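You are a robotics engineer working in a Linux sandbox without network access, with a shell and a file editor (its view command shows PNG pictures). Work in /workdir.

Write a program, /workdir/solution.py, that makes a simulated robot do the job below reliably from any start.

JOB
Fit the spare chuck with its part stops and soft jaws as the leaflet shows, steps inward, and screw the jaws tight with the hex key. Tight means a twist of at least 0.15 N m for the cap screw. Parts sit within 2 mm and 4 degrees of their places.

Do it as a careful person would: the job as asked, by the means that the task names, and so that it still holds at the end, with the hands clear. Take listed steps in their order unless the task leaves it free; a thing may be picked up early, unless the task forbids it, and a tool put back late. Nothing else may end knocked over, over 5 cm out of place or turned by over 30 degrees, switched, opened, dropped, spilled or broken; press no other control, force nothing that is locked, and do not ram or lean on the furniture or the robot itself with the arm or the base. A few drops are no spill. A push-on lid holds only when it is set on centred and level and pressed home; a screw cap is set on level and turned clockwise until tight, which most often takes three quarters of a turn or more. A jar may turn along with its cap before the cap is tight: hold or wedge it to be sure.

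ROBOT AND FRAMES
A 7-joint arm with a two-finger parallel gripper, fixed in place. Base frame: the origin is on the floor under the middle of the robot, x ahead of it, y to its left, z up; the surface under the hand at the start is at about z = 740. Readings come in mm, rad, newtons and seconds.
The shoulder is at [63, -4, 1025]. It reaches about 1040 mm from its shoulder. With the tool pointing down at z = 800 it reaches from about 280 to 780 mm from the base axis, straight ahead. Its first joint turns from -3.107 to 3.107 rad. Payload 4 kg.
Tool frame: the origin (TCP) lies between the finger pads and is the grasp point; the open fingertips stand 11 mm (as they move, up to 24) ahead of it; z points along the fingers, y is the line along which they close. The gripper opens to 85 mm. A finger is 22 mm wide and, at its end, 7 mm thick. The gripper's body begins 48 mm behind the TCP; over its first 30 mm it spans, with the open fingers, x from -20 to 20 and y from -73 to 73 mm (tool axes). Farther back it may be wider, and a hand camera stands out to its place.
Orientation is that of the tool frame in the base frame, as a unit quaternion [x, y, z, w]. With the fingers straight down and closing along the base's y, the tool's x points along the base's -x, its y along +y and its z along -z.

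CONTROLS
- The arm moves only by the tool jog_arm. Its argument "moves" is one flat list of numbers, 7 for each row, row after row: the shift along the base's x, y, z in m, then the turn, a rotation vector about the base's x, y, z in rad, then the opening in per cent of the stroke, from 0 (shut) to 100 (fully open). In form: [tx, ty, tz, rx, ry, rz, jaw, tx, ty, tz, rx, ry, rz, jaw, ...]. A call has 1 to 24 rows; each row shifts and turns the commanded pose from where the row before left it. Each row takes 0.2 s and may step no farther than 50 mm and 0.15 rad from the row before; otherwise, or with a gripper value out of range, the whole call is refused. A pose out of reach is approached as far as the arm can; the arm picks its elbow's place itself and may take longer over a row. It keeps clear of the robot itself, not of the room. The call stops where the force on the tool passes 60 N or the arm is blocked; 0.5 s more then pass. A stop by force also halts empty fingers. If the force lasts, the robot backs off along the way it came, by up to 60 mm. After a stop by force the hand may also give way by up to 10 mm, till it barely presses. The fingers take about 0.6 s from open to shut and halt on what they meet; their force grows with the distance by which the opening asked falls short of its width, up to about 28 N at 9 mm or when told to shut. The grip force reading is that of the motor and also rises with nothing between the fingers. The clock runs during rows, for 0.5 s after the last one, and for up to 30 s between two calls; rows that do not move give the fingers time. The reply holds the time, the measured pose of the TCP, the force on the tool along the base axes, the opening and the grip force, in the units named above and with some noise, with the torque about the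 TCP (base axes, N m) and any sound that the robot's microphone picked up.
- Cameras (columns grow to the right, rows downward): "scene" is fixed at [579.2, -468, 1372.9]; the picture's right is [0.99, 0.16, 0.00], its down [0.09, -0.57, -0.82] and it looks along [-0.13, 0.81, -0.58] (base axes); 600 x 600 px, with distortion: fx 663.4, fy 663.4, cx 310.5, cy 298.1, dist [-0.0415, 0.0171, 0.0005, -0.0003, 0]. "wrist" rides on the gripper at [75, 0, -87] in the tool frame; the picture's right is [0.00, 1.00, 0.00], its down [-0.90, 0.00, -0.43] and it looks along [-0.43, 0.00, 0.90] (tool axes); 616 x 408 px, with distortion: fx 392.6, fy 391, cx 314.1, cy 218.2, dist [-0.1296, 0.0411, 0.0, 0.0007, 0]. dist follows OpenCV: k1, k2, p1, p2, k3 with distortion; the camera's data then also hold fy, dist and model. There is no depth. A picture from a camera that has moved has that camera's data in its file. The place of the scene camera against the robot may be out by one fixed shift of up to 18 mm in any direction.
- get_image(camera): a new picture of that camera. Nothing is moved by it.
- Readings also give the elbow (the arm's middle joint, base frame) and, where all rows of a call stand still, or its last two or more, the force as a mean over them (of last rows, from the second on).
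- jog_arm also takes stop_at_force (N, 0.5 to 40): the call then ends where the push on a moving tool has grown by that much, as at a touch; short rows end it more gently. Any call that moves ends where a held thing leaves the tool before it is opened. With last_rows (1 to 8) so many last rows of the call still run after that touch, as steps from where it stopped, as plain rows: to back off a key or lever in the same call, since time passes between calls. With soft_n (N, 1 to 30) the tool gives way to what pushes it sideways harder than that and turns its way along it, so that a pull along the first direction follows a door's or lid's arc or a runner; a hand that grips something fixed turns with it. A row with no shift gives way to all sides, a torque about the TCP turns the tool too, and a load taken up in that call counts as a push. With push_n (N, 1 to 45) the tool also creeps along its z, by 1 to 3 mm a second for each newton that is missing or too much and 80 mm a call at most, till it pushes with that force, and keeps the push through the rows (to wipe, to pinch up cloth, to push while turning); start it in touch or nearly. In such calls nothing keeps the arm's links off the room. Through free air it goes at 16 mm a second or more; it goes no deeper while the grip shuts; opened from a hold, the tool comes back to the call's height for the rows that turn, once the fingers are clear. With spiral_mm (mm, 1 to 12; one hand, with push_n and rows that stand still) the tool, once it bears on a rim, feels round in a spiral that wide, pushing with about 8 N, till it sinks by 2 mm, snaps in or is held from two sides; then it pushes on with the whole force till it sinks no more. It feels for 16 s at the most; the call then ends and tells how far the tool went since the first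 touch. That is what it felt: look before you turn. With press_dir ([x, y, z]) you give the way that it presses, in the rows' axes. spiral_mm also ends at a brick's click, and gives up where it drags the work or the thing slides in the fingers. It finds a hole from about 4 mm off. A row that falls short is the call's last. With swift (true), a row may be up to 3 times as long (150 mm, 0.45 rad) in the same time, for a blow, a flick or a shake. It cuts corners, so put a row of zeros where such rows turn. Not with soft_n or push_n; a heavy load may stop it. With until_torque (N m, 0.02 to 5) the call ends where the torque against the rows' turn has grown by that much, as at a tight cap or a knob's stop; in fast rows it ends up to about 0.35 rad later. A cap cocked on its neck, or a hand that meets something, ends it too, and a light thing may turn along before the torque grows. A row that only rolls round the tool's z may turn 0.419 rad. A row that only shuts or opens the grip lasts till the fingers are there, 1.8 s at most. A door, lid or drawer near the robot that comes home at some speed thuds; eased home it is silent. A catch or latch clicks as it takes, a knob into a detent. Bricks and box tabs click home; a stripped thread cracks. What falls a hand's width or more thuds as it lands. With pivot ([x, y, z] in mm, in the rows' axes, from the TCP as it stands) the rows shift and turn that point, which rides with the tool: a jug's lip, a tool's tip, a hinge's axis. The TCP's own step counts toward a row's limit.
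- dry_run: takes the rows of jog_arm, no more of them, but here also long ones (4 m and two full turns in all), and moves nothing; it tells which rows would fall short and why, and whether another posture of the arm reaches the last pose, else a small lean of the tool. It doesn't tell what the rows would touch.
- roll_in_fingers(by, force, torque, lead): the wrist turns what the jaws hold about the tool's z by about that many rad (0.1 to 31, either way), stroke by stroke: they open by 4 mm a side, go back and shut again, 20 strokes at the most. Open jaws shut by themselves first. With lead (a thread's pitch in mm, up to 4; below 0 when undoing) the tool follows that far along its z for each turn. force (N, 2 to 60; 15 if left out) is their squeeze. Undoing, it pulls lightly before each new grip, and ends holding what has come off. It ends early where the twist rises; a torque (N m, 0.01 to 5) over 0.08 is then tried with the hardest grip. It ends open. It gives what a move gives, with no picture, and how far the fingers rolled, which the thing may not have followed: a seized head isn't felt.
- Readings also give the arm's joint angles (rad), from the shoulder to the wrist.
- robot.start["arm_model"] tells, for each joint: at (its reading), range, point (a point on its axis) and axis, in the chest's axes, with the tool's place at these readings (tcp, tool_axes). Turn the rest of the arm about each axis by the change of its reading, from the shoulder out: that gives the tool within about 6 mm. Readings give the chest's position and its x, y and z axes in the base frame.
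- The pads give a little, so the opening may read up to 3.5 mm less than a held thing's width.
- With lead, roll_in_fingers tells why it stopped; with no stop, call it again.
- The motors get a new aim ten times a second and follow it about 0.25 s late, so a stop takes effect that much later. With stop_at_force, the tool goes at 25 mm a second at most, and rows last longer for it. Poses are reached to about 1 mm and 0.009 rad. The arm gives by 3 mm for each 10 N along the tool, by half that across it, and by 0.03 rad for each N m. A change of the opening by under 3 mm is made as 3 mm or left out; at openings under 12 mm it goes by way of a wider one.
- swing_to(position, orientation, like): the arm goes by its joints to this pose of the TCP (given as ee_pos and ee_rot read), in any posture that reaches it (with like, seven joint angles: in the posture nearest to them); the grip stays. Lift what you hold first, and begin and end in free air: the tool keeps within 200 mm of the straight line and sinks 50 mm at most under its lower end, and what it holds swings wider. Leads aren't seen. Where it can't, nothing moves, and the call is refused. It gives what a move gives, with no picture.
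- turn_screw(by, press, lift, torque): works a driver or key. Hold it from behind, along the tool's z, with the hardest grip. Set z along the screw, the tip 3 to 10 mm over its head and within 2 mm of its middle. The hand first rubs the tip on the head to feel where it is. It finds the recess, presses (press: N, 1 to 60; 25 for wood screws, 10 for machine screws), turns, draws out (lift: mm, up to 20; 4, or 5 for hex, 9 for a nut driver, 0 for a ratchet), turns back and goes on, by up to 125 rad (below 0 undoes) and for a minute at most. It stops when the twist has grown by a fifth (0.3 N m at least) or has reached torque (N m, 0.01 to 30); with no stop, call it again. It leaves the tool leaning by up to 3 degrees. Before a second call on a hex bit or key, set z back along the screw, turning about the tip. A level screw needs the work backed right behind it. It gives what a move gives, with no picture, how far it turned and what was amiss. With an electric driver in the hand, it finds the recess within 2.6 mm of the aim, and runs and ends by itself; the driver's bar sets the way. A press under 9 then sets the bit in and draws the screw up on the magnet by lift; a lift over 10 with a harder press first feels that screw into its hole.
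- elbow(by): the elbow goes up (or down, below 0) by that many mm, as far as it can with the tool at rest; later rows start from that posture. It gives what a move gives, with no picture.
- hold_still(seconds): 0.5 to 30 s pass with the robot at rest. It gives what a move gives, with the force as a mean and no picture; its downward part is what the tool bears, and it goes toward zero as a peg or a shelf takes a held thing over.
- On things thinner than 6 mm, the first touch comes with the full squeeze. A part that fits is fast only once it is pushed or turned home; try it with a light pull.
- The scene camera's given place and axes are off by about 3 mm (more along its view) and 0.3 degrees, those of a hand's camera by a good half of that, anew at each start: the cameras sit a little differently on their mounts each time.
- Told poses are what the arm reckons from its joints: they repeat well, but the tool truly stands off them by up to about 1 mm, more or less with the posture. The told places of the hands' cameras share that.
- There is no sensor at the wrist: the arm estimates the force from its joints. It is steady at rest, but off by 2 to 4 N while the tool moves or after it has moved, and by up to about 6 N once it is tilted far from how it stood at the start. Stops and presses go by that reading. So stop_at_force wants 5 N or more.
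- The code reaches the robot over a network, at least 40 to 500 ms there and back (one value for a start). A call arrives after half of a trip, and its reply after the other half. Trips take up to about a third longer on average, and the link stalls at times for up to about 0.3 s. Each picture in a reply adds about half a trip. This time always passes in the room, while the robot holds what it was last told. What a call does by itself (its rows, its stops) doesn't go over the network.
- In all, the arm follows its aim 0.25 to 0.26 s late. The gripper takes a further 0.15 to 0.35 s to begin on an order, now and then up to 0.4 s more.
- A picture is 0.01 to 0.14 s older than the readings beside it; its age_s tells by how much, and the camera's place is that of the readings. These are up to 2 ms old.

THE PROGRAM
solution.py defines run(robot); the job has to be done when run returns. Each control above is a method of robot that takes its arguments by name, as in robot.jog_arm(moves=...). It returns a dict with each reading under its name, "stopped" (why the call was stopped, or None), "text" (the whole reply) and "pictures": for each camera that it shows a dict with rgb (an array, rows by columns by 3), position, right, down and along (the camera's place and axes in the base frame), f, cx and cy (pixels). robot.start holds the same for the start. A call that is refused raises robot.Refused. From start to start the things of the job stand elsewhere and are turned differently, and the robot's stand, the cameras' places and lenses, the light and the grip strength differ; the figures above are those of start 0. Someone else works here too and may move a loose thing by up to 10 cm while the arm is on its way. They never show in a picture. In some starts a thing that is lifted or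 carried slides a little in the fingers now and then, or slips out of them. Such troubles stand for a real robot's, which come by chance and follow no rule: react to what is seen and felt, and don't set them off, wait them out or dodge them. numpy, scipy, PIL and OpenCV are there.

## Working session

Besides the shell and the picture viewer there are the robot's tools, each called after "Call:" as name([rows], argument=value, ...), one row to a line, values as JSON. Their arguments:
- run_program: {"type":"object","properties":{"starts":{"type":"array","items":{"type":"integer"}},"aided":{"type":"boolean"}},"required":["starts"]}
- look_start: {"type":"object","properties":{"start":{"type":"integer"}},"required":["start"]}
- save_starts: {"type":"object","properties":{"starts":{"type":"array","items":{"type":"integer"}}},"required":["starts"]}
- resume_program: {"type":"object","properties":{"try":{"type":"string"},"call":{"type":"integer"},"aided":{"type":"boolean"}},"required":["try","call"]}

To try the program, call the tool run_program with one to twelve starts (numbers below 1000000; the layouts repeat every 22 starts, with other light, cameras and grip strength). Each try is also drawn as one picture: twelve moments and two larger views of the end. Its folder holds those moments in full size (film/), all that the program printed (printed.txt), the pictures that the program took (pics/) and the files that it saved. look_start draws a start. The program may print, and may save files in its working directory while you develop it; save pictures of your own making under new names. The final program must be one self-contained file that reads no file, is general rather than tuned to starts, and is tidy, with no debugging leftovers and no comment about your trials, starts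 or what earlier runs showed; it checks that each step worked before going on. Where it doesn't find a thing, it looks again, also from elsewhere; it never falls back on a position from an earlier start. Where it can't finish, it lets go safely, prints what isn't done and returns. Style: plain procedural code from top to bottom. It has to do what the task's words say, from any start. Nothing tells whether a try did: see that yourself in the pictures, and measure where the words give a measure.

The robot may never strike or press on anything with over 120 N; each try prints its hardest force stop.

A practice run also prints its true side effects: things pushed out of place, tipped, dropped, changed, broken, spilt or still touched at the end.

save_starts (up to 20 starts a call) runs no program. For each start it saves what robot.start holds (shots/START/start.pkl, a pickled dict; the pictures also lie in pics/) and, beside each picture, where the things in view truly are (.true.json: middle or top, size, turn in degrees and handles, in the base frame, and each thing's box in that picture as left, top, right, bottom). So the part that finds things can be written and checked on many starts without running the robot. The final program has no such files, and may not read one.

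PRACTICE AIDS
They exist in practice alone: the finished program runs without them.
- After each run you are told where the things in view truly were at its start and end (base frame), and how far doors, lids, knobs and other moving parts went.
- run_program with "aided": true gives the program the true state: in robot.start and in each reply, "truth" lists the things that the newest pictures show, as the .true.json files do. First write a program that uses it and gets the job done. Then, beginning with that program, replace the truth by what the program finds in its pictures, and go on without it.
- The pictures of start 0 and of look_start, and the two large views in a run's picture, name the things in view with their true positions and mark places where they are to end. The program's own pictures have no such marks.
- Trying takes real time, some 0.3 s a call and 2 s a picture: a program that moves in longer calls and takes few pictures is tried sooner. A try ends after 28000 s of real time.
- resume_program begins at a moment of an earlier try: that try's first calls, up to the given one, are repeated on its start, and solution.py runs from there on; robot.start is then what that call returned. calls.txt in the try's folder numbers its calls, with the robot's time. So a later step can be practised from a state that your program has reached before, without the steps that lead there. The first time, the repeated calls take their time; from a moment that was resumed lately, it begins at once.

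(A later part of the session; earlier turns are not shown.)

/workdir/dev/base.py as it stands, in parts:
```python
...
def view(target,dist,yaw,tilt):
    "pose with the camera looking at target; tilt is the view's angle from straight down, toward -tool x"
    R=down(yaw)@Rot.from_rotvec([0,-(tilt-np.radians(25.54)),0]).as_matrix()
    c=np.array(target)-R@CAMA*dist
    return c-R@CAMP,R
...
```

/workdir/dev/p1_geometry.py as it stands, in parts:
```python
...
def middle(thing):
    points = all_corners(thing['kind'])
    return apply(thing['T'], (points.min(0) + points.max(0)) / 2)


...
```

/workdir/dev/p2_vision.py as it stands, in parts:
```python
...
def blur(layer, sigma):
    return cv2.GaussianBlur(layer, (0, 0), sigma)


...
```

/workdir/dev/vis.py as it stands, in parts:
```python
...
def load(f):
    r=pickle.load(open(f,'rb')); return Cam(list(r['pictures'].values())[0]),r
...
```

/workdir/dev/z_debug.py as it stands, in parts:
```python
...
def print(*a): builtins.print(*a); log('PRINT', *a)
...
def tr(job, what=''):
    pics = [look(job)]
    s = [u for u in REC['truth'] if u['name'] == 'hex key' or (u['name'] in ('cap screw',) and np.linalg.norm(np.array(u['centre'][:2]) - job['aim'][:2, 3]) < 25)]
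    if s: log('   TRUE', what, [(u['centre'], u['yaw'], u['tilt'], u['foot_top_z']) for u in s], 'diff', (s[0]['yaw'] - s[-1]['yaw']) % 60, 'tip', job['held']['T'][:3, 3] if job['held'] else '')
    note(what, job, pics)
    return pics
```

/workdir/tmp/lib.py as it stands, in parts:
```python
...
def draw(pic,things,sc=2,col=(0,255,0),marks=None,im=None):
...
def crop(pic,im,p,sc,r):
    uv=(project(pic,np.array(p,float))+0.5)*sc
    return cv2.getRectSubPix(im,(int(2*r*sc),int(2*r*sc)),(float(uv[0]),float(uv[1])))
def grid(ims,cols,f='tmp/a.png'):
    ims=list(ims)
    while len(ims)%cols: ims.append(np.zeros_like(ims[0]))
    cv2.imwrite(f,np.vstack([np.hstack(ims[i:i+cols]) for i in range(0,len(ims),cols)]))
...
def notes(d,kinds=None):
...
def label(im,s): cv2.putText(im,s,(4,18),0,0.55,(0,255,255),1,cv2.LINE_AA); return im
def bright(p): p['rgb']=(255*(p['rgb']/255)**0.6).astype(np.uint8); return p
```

Call:
run_program(starts=[27,29,30,31,32,33,34,36,38,39], aided=true)

```text
start 27: the program ran to its end; ended at 946 s after 387 calls; force stops 0; side effects: ck key on the floor; picture: runs/026_start27/film.png
truly, at the start (base frame, mm): part stop middle [416.0, 528.0, 760.0], turned 23.0 degrees; soft jaw middle [663.0, 474.0, 755.0], turned -128.0 degrees; part stop middle [436.0, 313.0, 760.0], turned 67.0 degrees; soft jaw middle [466.0, 579.0, 755.0], turned 175.0 degrees; part stop middle [481.0, 352.0, 760.0], turned -94.0 degrees; soft jaw middle [673.0, 374.0, 755.0], turned -141.0 degrees; cap screw middle [439.0, -44.0, 745.0], turned 166.0 degrees; cap screw middle [539.0, -35.0, 767.0], turned -53.0 degrees; cap screw middle [586.0, -159.0, 745.0], turned -175.0 degrees; screw block middle [524.0, 8.0, 753.0], turned -71.0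 degrees; hex key middle [704.0, 20.0, 793.0], turned -120.0 degrees; key block middle [704.0, 20.0, 763.0], turned -120.0 degrees
truly, at the end (base frame, mm): part stop middle [628.0, 230.0, 808.0], turned -81.0 degrees; soft jaw middle [658.0, 225.0, 821.0], turned 57.0 degrees; part stop middle [627.0, 170.0, 808.0], turned 63.0 degrees; soft jaw middle [467.0, 579.0, 755.0], turned -118.0 degrees; part stop middle [575.0, 200.0, 808.0], turned 173.0 degrees; soft jaw middle [635.0, 136.0, 830.0], turned 112.0 degrees; cap screw middle [444.0, -44.0, 745.0], turned -55.0 degrees; cap screw middle [586.0, 194.0, 824.0], turned -74.0 degrees; cap screw middle [570.0, 219.0, 809.0], turned 95.0 degrees; stop block middle [520.0, 450.0, 751.0], turned -90.0 degrees

start 29: the program ran to its end; ended at 1045 s after 430 calls; force stops 0; side effects: none; picture: runs/026_start29/film.png
truly, at the start (base frame, mm): part stop middle [480.0, 222.0, 760.0], turned 174.0 degrees; soft jaw middle [705.0, 377.0, 755.0], turned -3.0 degrees; part stop middle [488.0, 133.0, 760.0], turned 116.0 degrees; soft jaw middle [418.0, 370.0, 755.0], turned 80.0 degrees; part stop middle [659.0, 273.0, 760.0], turned -128.0 degrees; soft jaw middle [465.0, 558.0, 755.0], turned -9.0 degrees; cap screw middle [526.0, 21.0, 745.0], turned -141.0 degrees; cap screw middle [468.0, -132.0, 745.0], turned 168.0 degrees; cap screw middle [574.0, 4.0, 745.0], turned -157.0 degrees; screw block middle [520.0, -100.0, 753.0], turned -90.0 degrees; stop block middle [520.0, 400.0, 751.0], turned -90.0 degrees; hex key middle [736.0, 2.0, 793.0], turned -58.0 degrees; key block middle [736.0, 2.0, 763.0], turned -58.0 degrees
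truly, at the end (base frame, mm): part stop middle [831.0, 103.0, 748.0], turned -8.0 degrees; soft jaw middle [630.0, 189.0, 818.0], turned 19.0 degrees; part stop middle [559.0, 231.0, 772.0], turned 134.0 degrees; soft jaw middle [823.0, 199.0, 753.0], turned -60.0 degrees; part stop middle [560.0, 181.0, 822.0], turned -169.0 degrees; soft jaw middle [432.0, 166.0, 753.0], turned -165.0 degrees; cap screw middle [740.0, 139.0, 745.0], turned 134.0 degrees; cap screw middle [459.0, 101.0, 745.0], turned -33.0 degrees; cap screw middle [565.0, 3.0, 745.0], turned -170.0 degrees; stop block middle [520.0, 400.0, 751.0], turned -90.0 degrees; hex key middle [596.0, 10.0, 750.0], turned -91.0 degrees; screw block middle [520.0, -100.0, 753.0], turned -90.0 degrees; key block middle [736.0, 2.0, 763.0], turned -58.0 degrees

start 30: the program ran to its end; ended at 957 s after 440 calls; force stops 0; side effects: none; picture: runs/026_start30/film.png
truly, at the start (base frame, mm): part stop middle [391.0, 584.0, 760.0], turned 25.0 degrees; soft jaw middle [264.0, 756.0, 755.0], turned 164.0 degrees; part stop middle [173.0, 721.0, 760.0], turned -151.0 degrees; soft jaw middle [266.0, 291.0, 755.0], turned 105.0 degrees; part stop middle [445.0, 470.0, 772.0], turned 34.0 degrees; soft jaw middle [306.0, 498.0, 755.0], turned 155.0 degrees; cap screw middle [307.0, 342.0, 745.0], turned -179.0 degrees; cap screw middle [559.0, 5.0, 745.0], turned 153.0 degrees; cap screw middle [605.0, 142.0, 745.0], turned -78.0 degrees; screw block middle [544.0, 120.0, 753.0], turned -45.0 degrees; hex key middle [649.0, 273.0, 793.0], turned -48.0 degrees; key block middle [649.0, 273.0, 763.0], turned -48.0 degrees
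truly, at the end (base frame, mm): part stop middle [505.0, 338.0, 810.0], turned -158.0 degrees; soft jaw middle [420.0, 362.0, 824.0], turned -9.0 degrees; part stop middle [391.0, 324.0, 810.0], turned -89.0 degrees; soft jaw middle [389.0, 401.0, 818.0], turned 128.0 degrees; part stop middle [477.0, 497.0, 748.0], turned 131.0 degrees; soft jaw middle [660.0, 298.0, 801.0], turned 45.0 degrees; cap screw middle [294.0, 305.0, 745.0], turned -12.0 degrees; cap screw middle [338.0, 288.0, 745.0], turned -66.0 degrees; cap screw middle [555.0, 294.0, 745.0], turned 170.0 degrees; key block middle [650.0, 272.0, 763.0], turned -49.0 degrees; hex key middle [627.0, 365.0, 748.0], turned -142.0 degrees; screw block middle [544.0, 120.0, 753.0], turned -45.0 degrees; leaflet middle [715.0, 475.0, 873.0], turned -42.0 degrees; stop block middle [191.0, 474.0, 751.0], turned -45.0 degrees

start 31: the program ran to its end; ended at 1005 s after 430 calls; force stops 0; side effects: none; picture: runs/026_start31/film.png
truly, at the start (base frame, mm): part stop middle [472.0, 551.0, 760.0], turned -15.0 degrees; soft jaw middle [304.0, 183.0, 755.0], turned 97.0 degrees; part stop middle [515.0, 417.0, 760.0], turned -23.0 degrees; soft jaw middle [372.0, 501.0, 755.0], turned -1.0 degrees; part stop middle [456.0, 368.0, 760.0], turned -174.0 degrees; soft jaw middle [699.0, 402.0, 755.0], turned 48.0 degrees; cap screw middle [429.0, 265.0, 745.0], turned 44.0 degrees; cap screw middle [504.0, -24.0, 745.0], turned -9.0 degrees; cap screw middle [489.0, -105.0, 745.0], turned -115.0 degrees; stop block middle [370.0, 400.0, 751.0], turned -90.0 degrees; hex key middle [606.0, -36.0, 793.0], turned -90.0 degrees
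truly, at the end (base frame, mm): part stop middle [595.0, 187.0, 748.0], turned -20.0 degrees; soft jaw middle [506.0, 181.0, 821.0], turned 108.0 degrees; part stop middle [507.0, 227.0, 760.0], turned 53.0 degrees; soft jaw middle [372.0, 500.0, 755.0], turned 1.0 degrees; part stop middle [457.0, 396.0, 748.0], turned 178.0 degrees; soft jaw middle [393.0, -18.0, 768.0], turned -2.0 degrees; cap screw middle [486.0, 109.0, 807.0], turned 61.0 degrees; cap screw middle [504.0, -24.0, 745.0], turned -9.0 degrees; cap screw middle [489.0, -105.0, 745.0], turned -115.0 degrees; hex key middle [559.0, -80.0, 748.0], turned -136.0 degrees; key block middle [606.0, -36.0, 763.0], turned -90.0 degrees; screw block middle [370.0, -100.0, 753.0], turned -90.0 degrees; leaflet middle [794.0, 63.0, 873.0], turned -88.0 degrees; stop block middle [370.0, 400.0, 751.0], turned -90.0 degrees

start 32: the program ran to its end; ended at 851 s after 410 calls; force stops 0; side effects: ck key on the floor; picture: runs/026_start32/film.png
truly, at the start (base frame, mm): part stop middle [166.0, 710.0, 760.0], turned 68.0 degrees; soft jaw middle [160.0, 799.0, 755.0], turned 24.0 degrees; part stop middle [239.0, 423.0, 760.0], turned -60.0 degrees; soft jaw middle [309.0, 772.0, 755.0], turned 138.0 degrees; part stop middle [231.0, 545.0, 748.0], turned -135.0 degrees; soft jaw middle [280.0, 658.0, 755.0], turned -37.0 degrees; cap screw middle [269.0, 375.0, 745.0], turned -155.0 degrees; cap screw middle [508.0, 430.0, 745.0], turned 57.0 degrees; cap screw middle [390.0, 374.0, 745.0], turned -70.0 degrees; stop block middle [120.0, 615.0, 751.0], turned -45.0 degrees
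truly, at the end (base frame, mm): part stop middle [336.0, 477.0, 808.0], turned -113.0 degrees; soft jaw middle [398.0, 539.0, 822.0], turned 44.0 degrees; part stop middle [351.0, 536.0, 808.0], turned 138.0 degrees; soft jaw middle [309.0, 516.0, 822.0], turned 164.0 degrees; part stop middle [394.0, 493.0, 808.0], turned 139.0 degrees; soft jaw middle [374.0, 451.0, 822.0], turned -75.0 degrees; cap screw middle [400.0, 603.0, 745.0], turned -131.0 degrees; cap screw middle [339.0, 496.0, 816.0], turned -50.0 degrees; cap screw middle [288.0, 429.0, 751.0], turned 90.0 degrees; stop block middle [120.0, 615.0, 751.0], turned -45.0 degrees; leaflet middle [609.0, 621.0, 873.0], turned -29.0 degrees; key block middle [546.0, 320.0, 763.0], turned -14.0 degrees; screw block middle [474.0, 262.0, 753.0], turned -45.0 degrees

start 33: the program ran to its end; ended at 786 s after 391 calls; force stops 0; side effects: none; picture: runs/026_start33/film.png
truly, at the start (base frame, mm): part stop middle [496.0, 266.0, 760.0], turned 153.0 degrees; soft jaw middle [783.0, 394.0, 755.0], turned -120.0 degrees; part stop middle [624.0, 411.0, 760.0], turned 127.0 degrees; soft jaw middle [731.0, 327.0, 755.0], turned 173.0 degrees; part stop middle [686.0, 372.0, 760.0], turned -163.0 degrees; soft jaw middle [579.0, 344.0, 755.0], turned -153.0 degrees; cap screw middle [542.0, -168.0, 745.0], turned 155.0 degrees; cap screw middle [608.0, 61.0, 745.0], turned -170.0 degrees; cap screw middle [530.0, 147.0, 745.0], turned 78.0 degrees; screw block middle [570.0, -50.0, 753.0], turned -90.0 degrees; hex key middle [744.0, -85.0, 793.0], turned -107.0 degrees; key block middle [744.0, -85.0, 763.0], turned -107.0 degrees
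truly, at the end (base frame, mm): part stop middle [678.0, 230.0, 808.0], turned -28.0 degrees; soft jaw middle [633.0, 154.0, 822.0], turned -120.0 degrees; part stop middle [678.0, 170.0, 808.0], turned 155.0 degrees; soft jaw middle [633.0, 246.0, 822.0], turned 121.0 degrees; part stop middle [625.0, 200.0, 808.0], turned 120.0 degrees; soft jaw middle [713.0, 200.0, 822.0], turned 0.0 degrees; cap screw middle [626.0, -29.0, 745.0], turned 171.0 degrees; cap screw middle [623.0, 198.0, 850.0], turned 135.0 degrees; cap screw middle [644.0, 365.0, 745.0], turned -83.0 degrees; hex key middle [742.0, 266.0, 799.0], turned -108.0 degrees; stop block middle [570.0, 450.0, 751.0], turned -90.0 degrees; leaflet middle [968.0, 213.0, 873.0], turned -99.0 degrees; screw block middle [570.0, -50.0, 753.0], turned -90.0 degrees; key block middle [744.0, -85.0, 763.0], turned -107.0 degrees

start 34: the program ran to its end; ended at 988 s after 441 calls; force stops 0; side effects: none; picture: runs/026_start34/film.png
truly, at the start (base frame, mm): part stop middle [813.0, -142.0, 760.0], turned -5.0 degrees; soft jaw middle [725.0, 46.0, 755.0], turned 73.0 degrees; part stop middle [490.0, -225.0, 760.0], turned 43.0 degrees; soft jaw middle [790.0, -211.0, 755.0], turned -160.0 degrees; part stop middle [583.0, -187.0, 760.0], turned 134.0 degrees; soft jaw middle [667.0, -245.0, 755.0], turned -79.0 degrees; cap screw middle [427.0, -279.0, 745.0], turned 124.0 degrees; cap screw middle [378.0, -249.0, 745.0], turned 173.0 degrees; cap screw middle [402.0, -424.0, 745.0], turned 27.0 degrees; screw block middle [297.0, -438.0, 753.0], turned -135.0 degrees; hex key middle [492.0, -510.0, 793.0], turned -126.0 degrees; key block middle [492.0, -510.0, 763.0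], turned -126.0 degrees
truly, at the end (base frame, mm): part stop middle [576.0, -313.0, 810.0], turned 44.0 degrees; soft jaw middle [726.0, 44.0, 755.0], turned -165.0 degrees; part stop middle [606.0, -39.0, 748.0], turned 48.0 degrees; soft jaw middle [645.0, -157.0, 755.0], turned 5.0 degrees; part stop middle [587.0, -215.0, 748.0], turned 135.0 degrees; soft jaw middle [519.0, -373.0, 817.0], turned -163.0 degrees; cap screw middle [403.0, -283.0, 745.0], turned -61.0 degrees; cap screw middle [680.0, -262.0, 745.0], turned -38.0 degrees; cap screw middle [693.0, -362.0, 745.0], turned 137.0 degrees; hex key middle [612.0, -477.0, 748.0], turned 146.0 degrees; key block middle [492.0, -510.0, 763.0], turned -126.0 degrees; leaflet middle [702.0, -595.0, 873.0], turned -128.0 degrees; screw block middle [297.0, -438.0, 753.0], turned -135.0 degrees; stop block middle [651.0, -85.0, 751.0], turned -135.0 degrees

start 36: the program ran to its end; ended at 782 s after 361 calls; force stops 0; side effects: none; picture: runs/026_start36/film.png
truly, at the start (base frame, mm): part stop middle [509.0, 6.0, 760.0], turned -61.0 degrees; soft jaw middle [644.0, 138.0, 755.0], turned -157.0 degrees; part stop middle [774.0, 241.0, 760.0], turned 173.0 degrees; soft jaw middle [796.0, 118.0, 755.0], turned -166.0 degrees; part stop middle [533.0, 84.0, 760.0], turned 14.0 degrees; soft jaw middle [686.0, 294.0, 755.0], turned 175.0 degrees; cap screw middle [626.0, -148.0, 745.0], turned -177.0 degrees; cap screw middle [625.0, -227.0, 745.0], turned 88.0 degrees; cap screw middle [497.0, -175.0, 745.0], turned -110.0 degrees; stop block middle [570.0, 250.0, 751.0], turned -90.0 degrees
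truly, at the end (base frame, mm): soft jaw middle [634.0, -46.0, 822.0], turned -120.0 degrees; soft jaw middle [634.0, 46.0, 822.0], turned 120.0 degrees; part stop middle [678.0, -30.0, 808.0], turned 43.0 degrees; soft jaw middle [713.0, 0.0, 822.0], turned 0.0 degrees; cap screw middle [613.0, -137.0, 745.0], turned -129.0 degrees; cap screw middle [614.0, -269.0, 745.0], turned -167.0 degrees; cap screw middle [813.0, -63.0, 745.0], turned -117.0 degrees; hex key middle [687.0, -10.0, 875.0], turned -83.0 degrees; key block middle [716.0, -175.0, 763.0], turned -83.0 degrees; screw block middle [570.0, -250.0, 753.0], turned -90.0 degrees; leaflet middle [957.0, 62.0, 873.0], turned -86.0 degrees; stop block middle [570.0, 250.0, 751.0], turned -90.0 degrees

start 38: the program ran to its end; ended at 1077 s after 434 calls; force stops 0; side effects: none; picture: runs/026_start38/film.png
truly, at the start (base frame, mm): part stop middle [679.0, 260.0, 760.0], turned 154.0 degrees; soft jaw middle [501.0, 199.0, 755.0], turned 31.0 degrees; part stop middle [707.0, 421.0, 760.0], turned -179.0 degrees; soft jaw middle [495.0, 284.0, 755.0], turned -38.0 degrees; part stop middle [640.0, 233.0, 760.0], turned 10.0 degrees; soft jaw middle [569.0, 131.0, 755.0], turned 166.0 degrees; cap screw middle [508.0, -97.0, 745.0], turned -118.0 degrees; cap screw middle [508.0, -388.0, 745.0], turned 117.0 degrees; cap screw middle [645.0, -200.0, 745.0], turned 47.0 degrees; stop block middle [570.0, 250.0, 751.0], turned -90.0 degrees
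truly, at the end (base frame, mm): part stop middle [501.0, 453.0, 748.0], turned -46.0 degrees; soft jaw middle [676.0, 31.0, 820.0], turned 7.0 degrees; part stop middle [714.0, 5.0, 815.0], turned -1.0 degrees; soft jaw middle [847.0, 146.0, 753.0], turned -96.0 degrees; part stop middle [599.0, 274.0, 748.0], turned -5.0 degrees; soft jaw middle [632.0, 202.0, 753.0], turned 86.0 degrees; cap screw middle [627.0, 151.0, 745.0], turned 28.0 degrees; cap screw middle [678.0, -41.0, 823.0], turned -156.0 degrees; cap screw middle [711.0, -54.0, 806.0], turned 10.0 degrees; leaflet middle [942.0, -24.0, 873.0], turned -96.0 degrees; stop block middle [570.0, 250.0, 751.0], turned -90.0 degrees; hex key middle [768.0, -161.0, 793.0], turned -93.0 degrees; key block middle [768.0, -162.0, 763.0], turned -93.0 degrees

start 39: the program ran to its end; ended at 1433 s after 605 calls; force stops 0; side effects: none; picture: runs/026_start39/film.png
truly, at the start (base frame, mm): part stop middle [378.0, 576.0, 760.0], turned -171.0 degrees; soft jaw middle [310.0, 563.0, 755.0], turned -119.0 degrees; part stop middle [257.0, 440.0, 760.0], turned -81.0 degrees; soft jaw middle [490.0, 571.0, 755.0], turned -146.0 degrees; part stop middle [522.0, 403.0, 772.0], turned -15.0 degrees; soft jaw middle [273.0, 347.0, 755.0], turned -3.0 degrees; cap screw middle [638.0, 200.0, 745.0], turned 34.0 degrees; cap screw middle [453.0, 308.0, 745.0], turned -96.0 degrees; cap screw middle [724.0, 87.0, 745.0], turned -178.0 degrees; stop block middle [191.0, 544.0, 751.0], turned -45.0 degrees; screw block middle [544.0, 191.0, 753.0], turned -45.0 degrees; hex key middle [664.0, 336.0, 793.0], turned -18.0 degrees
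truly, at the end (base frame, mm): part stop middle [407.0, 406.0, 808.0], turned -98.0 degrees; soft jaw middle [380.0, 445.0, 822.0], turned 165.0 degrees; part stop middle [465.0, 422.0, 808.0], turned 9.0 degrees; soft jaw middle [496.0, 523.0, 753.0], turned 149.0 degrees; part stop middle [422.0, 465.0, 808.0], turned 116.0 degrees; soft jaw middle [469.0, 469.0, 822.0], turned 45.0 degrees; cap screw middle [457.0, 321.0, 752.0], turned 92.0 degrees; cap screw middle [435.0, 432.0, 799.0], turned -172.0 degrees; cap screw middle [421.0, 399.0, 824.0], turned -51.0 degrees; screw block middle [544.0, 191.0, 753.0], turned -45.0 degrees; hex key middle [541.0, 477.0, 760.0], turned -12.0 degrees; key block middle [664.0, 336.0, 763.0], turned -18.0 degrees; stop block middle [191.0, 544.0, 751.0], turned -45.0 degrees; leaflet middle [605.0, 702.0, 873.0], turned -54.0 degrees
trouble: the stop is not where it was
trouble: the jaw slipped
trouble: the jaw slipped
trouble: a jaw is missing
trouble: a jaw is missing
trouble: a jaw is missing
trouble: a jaw is missing
trouble: a jaw is missing
```

```bash
cd /workdir; grep -h "DROP key\|PRINT" runs/026_start*/log.txt | cut -c1-200; grep -B12 "DROP key" runs/026_start27/log.txt | sed -e 's/ T\[.*q\[[^]]*\]//' | cut -c1-170 | head -8;  cat > tmp/t32.py <<'E'
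exec(open('/workdir/tmp/lib.py').read())
import pickle
out=[]
for d in sorted(glob.glob('runs/026_start*')):
    L=list(notes(d,['drop','close']))
    for i,(what,pics,job,more) in enumerate(L):
        if what=='drop':
            close=L[i+1][1] if i+1<len(L) and L[i+1][0]=='close' else []
            n=len(out); out.append(1)
            for p in pics+close: p.pop('truth')
            pickle.dump((d,job,more,pics,close),open(f'data/drop_{n:02d}.pkl','wb'))
            t=more['truth']
            print(n,d[-2:],more['kind'],None if not t else (round(float(np.linalg.norm((more['spot']-t['centre'])[:2]))),round(float(np.linalg.norm((job['chuck']['T'][:3,3]-t['centre'])[:2]))),t['centre'][2],t['tilt']),end=' | ')
E
OMP_NUM_THREADS=1 python tmp/t32.py; du -sh data
```

```text
DROP key from [514.63 461.58 858.74] -> None
PRINT the screw slipped
DROP key from [553.36 115.06 905.96] -> {'name': 'hex key', 'centre': [596.0, 10.0, 750.0], 'size': [70.0, 16.0, 95.0], 'yaw': -91.0, 'tilt': 93, 'foot_top_z': [740.0, 761.0]}
PRINT the screw is not where it was
DROP key from [366.73 370.82 889.79] -> {'name': 'hex key', 'centre': [627.0, 365.0, 748.0], 'size': [70.0, 16.0, 95.0], 'yaw': -142.0, 'tilt': 90, 'foot_top_z': [740.0, 756.0]}
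DROP key from [605.69 -36.34 879.57] -> {'name': 'hex key', 'centre': [557.0, -82.0, 748.0], 'size': [70.0, 16.0, 95.0], 'yaw': -136.0, 'tilt': 90, 'foot_top_z': [740.0, 756.0]}
PRINT the fingers met something
PRINT the fingers met something
DROP key from [372.88 525.15 958.01] -> None
DROP key from [741.69 264.79 882.27] -> {'name': 'hex key', 'centre': [742.0, 266.0, 799.0], 'size': [70.0, 16.0, 95.0], 'yaw': -108.0, 'tilt': 0, 'foot_top_z': [752.0, 847.0]}
DROP key from [ 629.98 -331.43  877.85] -> {'name': 'hex key', 'centre': [612.0, -477.0, 748.0], 'size': [70.0, 16.0, 95.0], 'yaw': 146.0, 'tilt': 90, 'foot_top_z': [740.0, 756.0]}
DROP key from [688.07 -10.6  926.78] -> {'name': 'hex key', 'centre': [687.0, -10.0, 875.0], 'size': [70.0, 16.0, 95.0], 'yaw': -83.0, 'tilt': 0, 'foot_top_z': [828.0, 923.0]}
PRINT the stop is not where it was
DROP key from [ 768.23 -160.64  895.75] -> {'name': 'hex key', 'centre': [768.0, -161.0, 793.0], 'size': [70.0, 16.0, 95.0], 'yaw': -93.0, 'tilt': 0, 'foot_top_z': [746.0, 841.0]}
PRINT trouble: the stop is not where it was
PRINT trouble: the jaw slipped
PRINT trouble: the jaw slipped
PRINT trouble: a jaw is missing
PRINT trouble: a jaw is missing
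PRINT trouble: a jaw is missing
PRINT trouble: a jaw is missing
PRINT trouble: a jaw is missing
DROP key from [527.55 416.55 911.12] -> {'name': 'hex key', 'centre': [541.0, 477.0, 760.0], 'size': [70.0, 16.0, 95.0], 'yaw': -12.0, 'tilt': 85, 'foot_top_z': [733.0, 786.0]}
#139 t298.2 jog_arm {'moves': '9 rows'} -> [704.2, 21.0, 907.5] w16.0 F[-0.6, 0.7, -1.3] 
#140 t299.6 swing_to {'position': [704.92, 21.61, 947.91]} -> [705.2, 21.3, 947.5] w16.0 F[-1.6, 1.2, -0.3] 
#141 t302.9 swing_to {'position': [512.77, 462.9, 951.06]} -> [512.1, 463.0, 951.1] w16.0 F[1.2, -1.1, 1.3] 
#142 t304.4 swing_to {'position': [514.2, 461.5, 911.06]} -> [514.2, 461.8, 910.7] w16.0 F[1.2, 1.2, 1.4] 
#143 t305.9 jog_arm {'moves': '1 rows'} -> [514.2, 461.7, 911.1] w30.1 F[1.3, 1.2, 1.8] 
#144 t307.8 jog_arm {'moves': '1 rows'} -> [514.1, 461.8, 911.1] w85.1 F[1.2, 1.2, 1.9] {'heard': 'thud, thud, thud'}
#145 t314.7 swing_to {'position': [539.64, 422.02, 976.19]} -> [539.7, 421.9, 976.0] w85.1 F[-1.1, 1.0, 0.7] 
#147 picture 34
0 27 key None | 1 27 screw (4, 296, 745.0, 85) | 2 27 screw (51, 44, 809.0, 93) | 3 27 jaw (75, 57, 821.0, 173) | 4 27 screw (2, 25, 824.0, 0) | 5 27 jaw (62, 69, 830.0, 90) | 6 27 jaw (1, 405, 755.0, 0) | 7 29 stop (3, 95, 772.0, 0) | 8 29 jaw (20, 42, 818.0, 90) | 9 29 jaw (130, 219, 753.0, 90) | 10 29 key (113, 141, 750.0, 93) | 11 29 stop (0, 59, 822.0, 0) | 12 29 screw (9, 154, 745.0, 84) | 13 29 stop (125, 226, 748.0, 90) | 14 29 screw (58, 131, 745.0, 85) | 15 29 screw (62, 159, 745.0, 85) | 16 29 jaw (91, 179, 753.0, 90) | 17 30 stop (42, 144, 748.0, 90) | 18 30 jaw (10, 49, 820.0, 82) | 19 30 stop (0, 38, 822.0, 0) | 20 30 key (260, 197, 748.0, 90) | 21 30 stop (32, 52, 810.0, 90) | 22 30 jaw (31, 10, 824.0, 65) | 23 30 jaw (1, 238, 801.0, 0) | 24 30 screw (22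, 117, 745.0, 84) | 25 30 screw (40, 147, 745.0, 85) | 26 30 screw (103, 141, 745.0, 85) | 27 31 jaw (77, 180, 768.0, 90) | 28 31 jaw (16, 56, 821.0, 10) | 29 31 stop (28, 246, 748.0, 90) | 30 31 stop (32, 91, 760.0, 91) | 31 31 jaw (0, 361, 755.0, 0) | 32 31 key (67, 251, 748.0, 90) | 33 31 screw (32, 49, 807.0, 85) | 34 31 stop (104, 141, 748.0, 90) | 35 31 screw (1, 256, 745.0, 85) | 36 31 screw (2, 179, 745.0, 85) | 37 32 screw (22, 22, 816.0, 28) | 38 32 screw (30, 102, 751.0, 103) | 39 32 screw (55, 109, 745.0, 85) | 40 32 key None | 41 33 screw (118, 231, 745.0, 85) | 42 33 screw (1, 37, 850.0, 0) | 43 33 screw (79, 166, 745.0, 85) | 44 33 key (1, 105, 799.0, 0) | 45 34 jaw (0, 415, 755.0, 0) | 46 34 jaw (118, 200, 755.0, 180) | 47 34 stop (46, 295, 748.0, 90) | 48 34 screw (24, 141, 745.0, 85) | 49 34 jaw (1, 51, 817.0, 0) | 50 34 stop (47, 121, 748.0, 90) | 51 34 screw (67, 156, 745.0, 85) | 52 34 screw (1, 68, 823.0, 0) | 53 34 stop (28, 41, 810.0, 90) | 54 34 key (147, 169, 748.0, 90) | 55 36 screw (78, 165, 745.0, 85) | 56 36 key (1, 28, 875.0, 0) | 57 36 screw (43, 273, 745.0, 85) | 58 36 screw (17, 145, 745.0, 85) | 59 38 jaw (125, 203, 753.0, 90) | 60 38 screw (1, 45, 823.0, 0) | 61 38 stop (253, 280, 748.0, 90) | 62 38 jaw (4, 34, 820.0, 7) | 63 38 screw (28, 75, 806.0, 81) | 64 38 stop (16, 55, 815.0, 90) | 65 38 stop (260, 479, 748.0, 90) | 66 38 screw (70, 154, 745.0, 85) | 67 38 key (0, 195, 793.0, 0) | 68 38 jaw (131, 238, 753.0, 90) | 69 39 key (62, 118, 760.0, 85) | 70 39 screw (27, 3, 799.0, 59) | 71 39 screw (6, 34, 824.0, 45) | 72 39 screw (4, 113, 752.0, 64) | 3.9G	data
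```

```bash
cd /workdir; cat > tmp/t33.py <<'E'
exec(open('/workdir/tmp/lib.py').read())
ims=[]
for n in map(int,sys.argv[1:]):
    d,job,more,pics,close=pickle.load(open(f'data/drop_{n:02d}.pkl','rb'))
    for p in (close[1],close[4 if len(close)>4 else -1]):
        ims.append(label(crop(p,draw(bright(p),[],1.0),more['truth']['centre'],1.0,110),str(n)))
grid(ims,8)
E
OMP_NUM_THREADS=1 python tmp/t33.py 2 3 5 8 18 22 28 30 33 37 38 49 62 63 64 69 70 71 72 27
```

```text
(no output)
```

View /workdir/tmp/a.png

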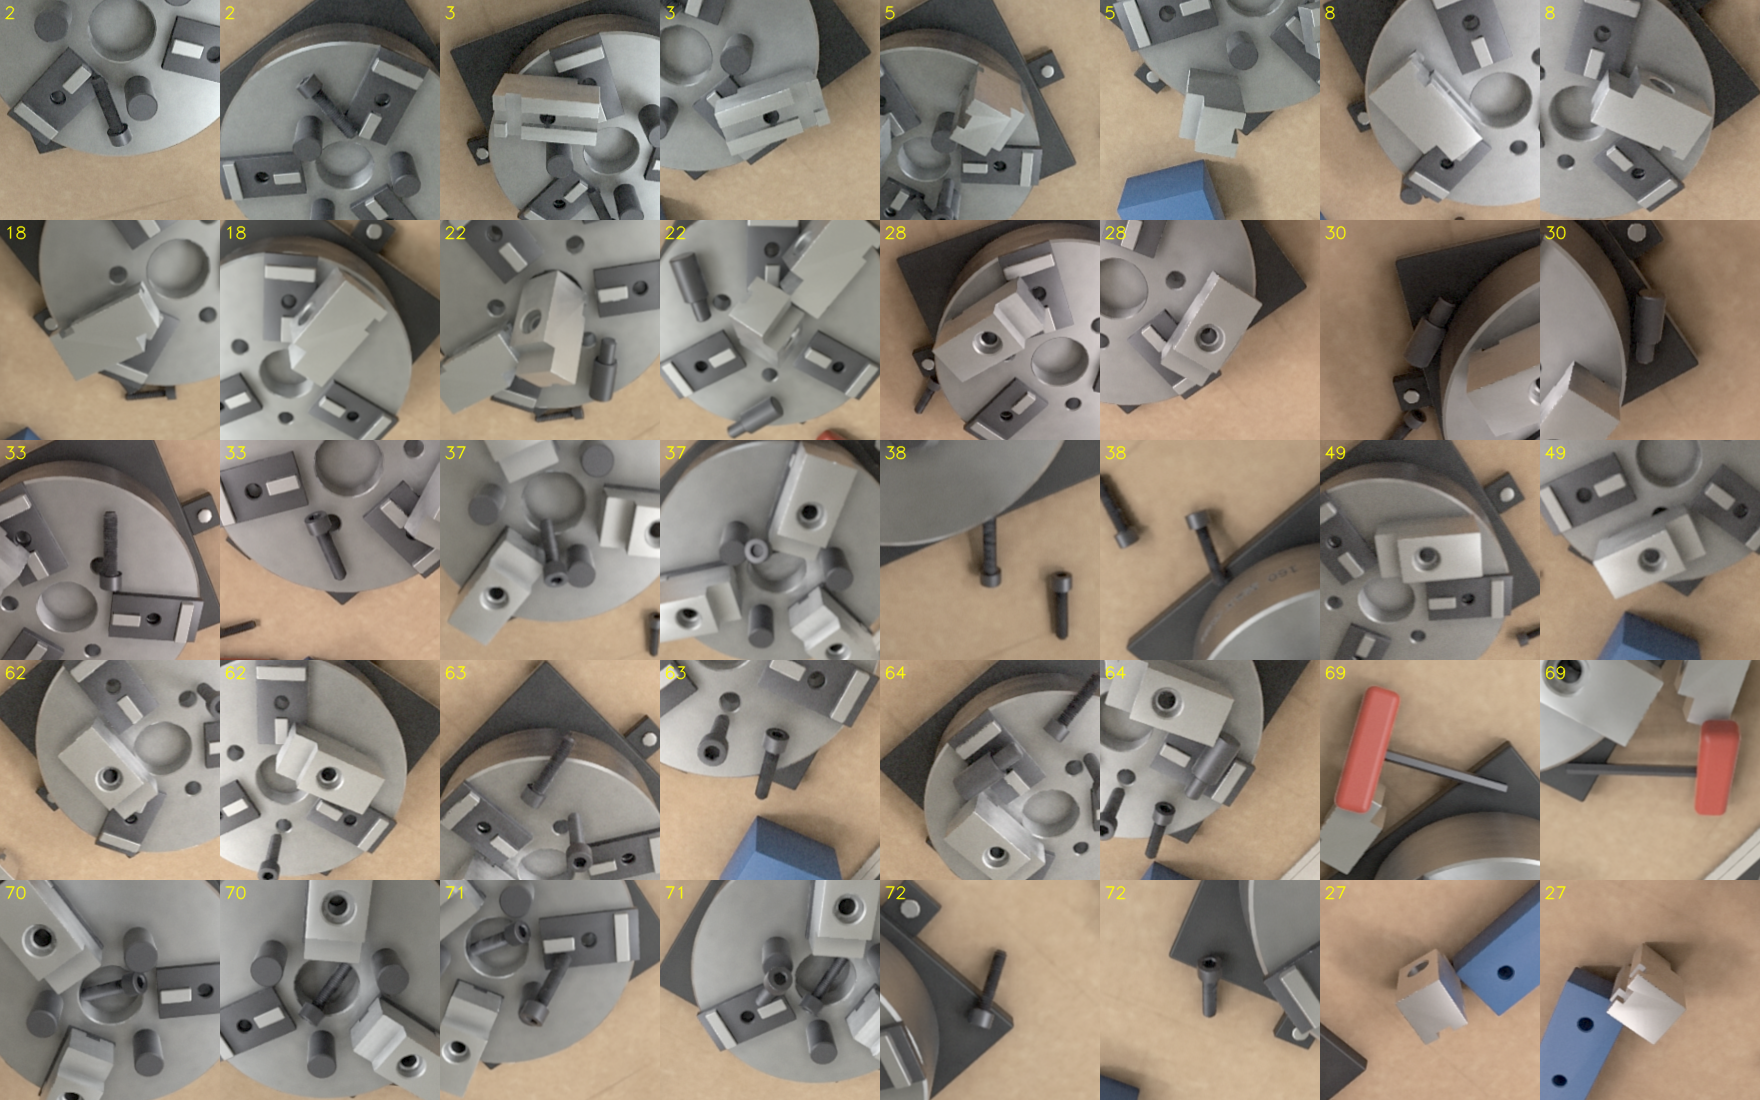

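```bash
cd /workdir; python - <<'E'
s=open('tmp/tumble.py').read()
s=s.replace("""        field = np.dstack([field.real, field.imag]).astype(np.float32)
        field = (blur(field, softness) - SURROUND * blur(field, 2.5 * softness + 1)) * np.hypot(1, softness / 1.3)
        views.append((pic['pose'][:3, 3].astype(np.float32), np.ascontiguousarray(field).view(np.complex64)[..., 0]))
""","""        real, imag = (blur(a, softness) - SURROUND * blur(a, 2.5 * softness + 1) for a in (field.real, field.imag))
        field = (real + 1j * imag) * np.hypot(1, softness / 1.3)
        views.append((pic['pose'][:3, 3].astype(np.float32), field.astype(np.complex64)))
""")
open('tmp/tumble.py','w').write(s)
E
OMP_NUM_THREADS=1 python tmp/t34.py
```

```text
2 screw err 91.5 tilt 75/93 score 0.31 other 0.29 best err 37.6 0.5s BAD
3 jaw err 99.2 tilt 98/173 score 0.20 other 0.20 best err 84.9 0.7s BAD
4 screw err 33.8 tilt 92/0 score 0.46 other 0.34 best err 1.9 0.5s BAD
5 jaw err 75.6 tilt 21/90 score 0.23 other 0.22 best err 71.4 0.7s BAD
7 stop err 0.6 tilt 1/0 score 0.47 other 0.37 best err 0.6 0.5s 
8 jaw err 1.1 tilt 91/90 score 0.44 other 0.00 best err 1.1 0.7s 
11 stop err 1.1 tilt 1/0 score 0.45 other 0.29 best err 1.1 0.5s 
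18 jaw err 2.2 tilt 83/82 score 0.46 other 0.29 best err 2.0 0.8s 
19 stop err 1.5 tilt 1/0 score 0.44 other 0.38 best err 1.5 0.5s 
21 stop err 1.9 tilt 90/90 score 0.36 other 0.32 best err 1.1 0.5s 
22 jaw err 59.0 tilt 5/65 score 0.26 other 0.26 best err 41.7 0.7s BAD
23 jaw err 1.4 tilt 1/0 score 0.53 other 0.34 best err 1.3 0.7s 
27 jaw err 100.3 tilt 89/90 score 0.23 other 0.22 best err 74.8 0.7s BAD
28 jaw err 0.6 tilt 9/10 score 0.53 other 0.34 best err 0.5 0.7s 
30 stop err 1.8 tilt 95/91 score 0.34 other 0.25 best err 1.8 0.5s 
33 screw err 0.6 tilt 88/85 score 0.52 other 0.33 best err 0.6 0.5s 
37 screw err 1.0 tilt 28/28 score 0.39 other 0.31 best err 1.0 0.5s 
38 screw err 1.0 tilt 100/103 score 0.44 other 0.34 best err 1.0 0.5s 
42 screw err 1.1 tilt 1/0 score 0.41 other 0.33 best err 0.5 0.4s 
44 key err 3.5 tilt 2/0 score 0.36 other 0.30 best err 2.1 0.8s BAD
49 jaw err 1.9 tilt 4/0 score 0.50 other 0.38 best err 1.3 0.7s 
52 screw err 0.7 tilt 1/0 score 0.43 other 0.00 best err 0.7 0.4s 
53 stop err 0.9 tilt 89/90 score 0.38 other 0.28 best err 0.9 0.5s 
56 key err 4.2 tilt 6/0 score 0.30 other 0.25 best err 4.2 0.8s BAD
60 screw err 1.1 tilt 1/0 score 0.41 other 0.29 best err 1.1 0.4s 
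62 jaw err 1.4 tilt 8/7 score 0.45 other 0.33 best err 1.4 0.6s 
63 screw err 40.3 tilt 2/81 score 0.49 other 0.47 best err 1.5 0.5s BAD
64 stop err 24.1 tilt 84/90 score 0.36 other 0.34 best err 1.5 0.5s BAD
69 key err 89.1 tilt 65/85 score 0.18 other 0.18 best err 55.1 0.9s BAD
70 screw err 51.4 tilt 79/59 score 0.33 other 0.29 best err 31.4 0.5s BAD
71 screw err 1.6 tilt 47/45 score 0.40 other 0.34 best err 1.6 0.5s 
72 screw err 1.1 tilt 66/64 score 0.46 other 0.31 best err 1.1 0.5s 
```

```bash
cd /workdir; cat > tmp/t35.py <<'E'
exec(open('/workdir/tmp/t34.py').read().split("if __name__")[0])
gt={}; prev=None; ims=[]
for n in range(73):
    d,job,more,pics,close=pickle.load(open(f'data/drop_{n:02d}.pkl','rb')); tr=more['truth']
    if d!=prev: before=[]; prev=d
    if not tr: continue
    job['things']=job['things']+before
    c=tumbled(job,more['kind'],close,np.array(tr['centre']),8)
    c=max(c,key=lambda t:t['score']-0.03*max(np.linalg.norm(middle(t)-tr['centre'])-2,0)-0.01*max(abs(tilt(t)-tr['tilt'])-4,0))
    gt[n]=(c,list(before)); before.append(c)
    e=np.linalg.norm(middle(c)-tr['centre'])
    if e>2.5 or abs(tilt(c)-tr['tilt'])>6 or c['score']<0.33: print(n,more['kind'],'err %.1f'%e,'tilt %.0f/%d'%(tilt(c),tr['tilt']),'score %.2f'%c['score'],len(close))
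    if n in HARD: p=close[1]; ims.append(label(crop(p,draw(bright(p),[c],1.0),tr['centre'],1.0,100),str(n)))
pickle.dump(gt,open('data/gt.pkl','wb')); grid(ims,8)
E
OMP_NUM_THREADS=1 python tmp/t35.py
```

```text
4 screw err 4.6 tilt 3/0 score 0.36 5
9 jaw err 2.5 tilt 88/90 score 0.49 5
15 screw err 1.2 tilt 79/85 score 0.54 5
20 key err 3.0 tilt 90/90 score 0.42 5
44 key err 2.6 tilt 1/0 score 0.41 5
56 key err 3.1 tilt 2/0 score 0.34 5
59 jaw err 3.9 tilt 87/90 score 0.29 5
64 stop err 3.4 tilt 90/90 score 0.31 5
67 key err 24.0 tilt 15/0 score 0.19 5
```

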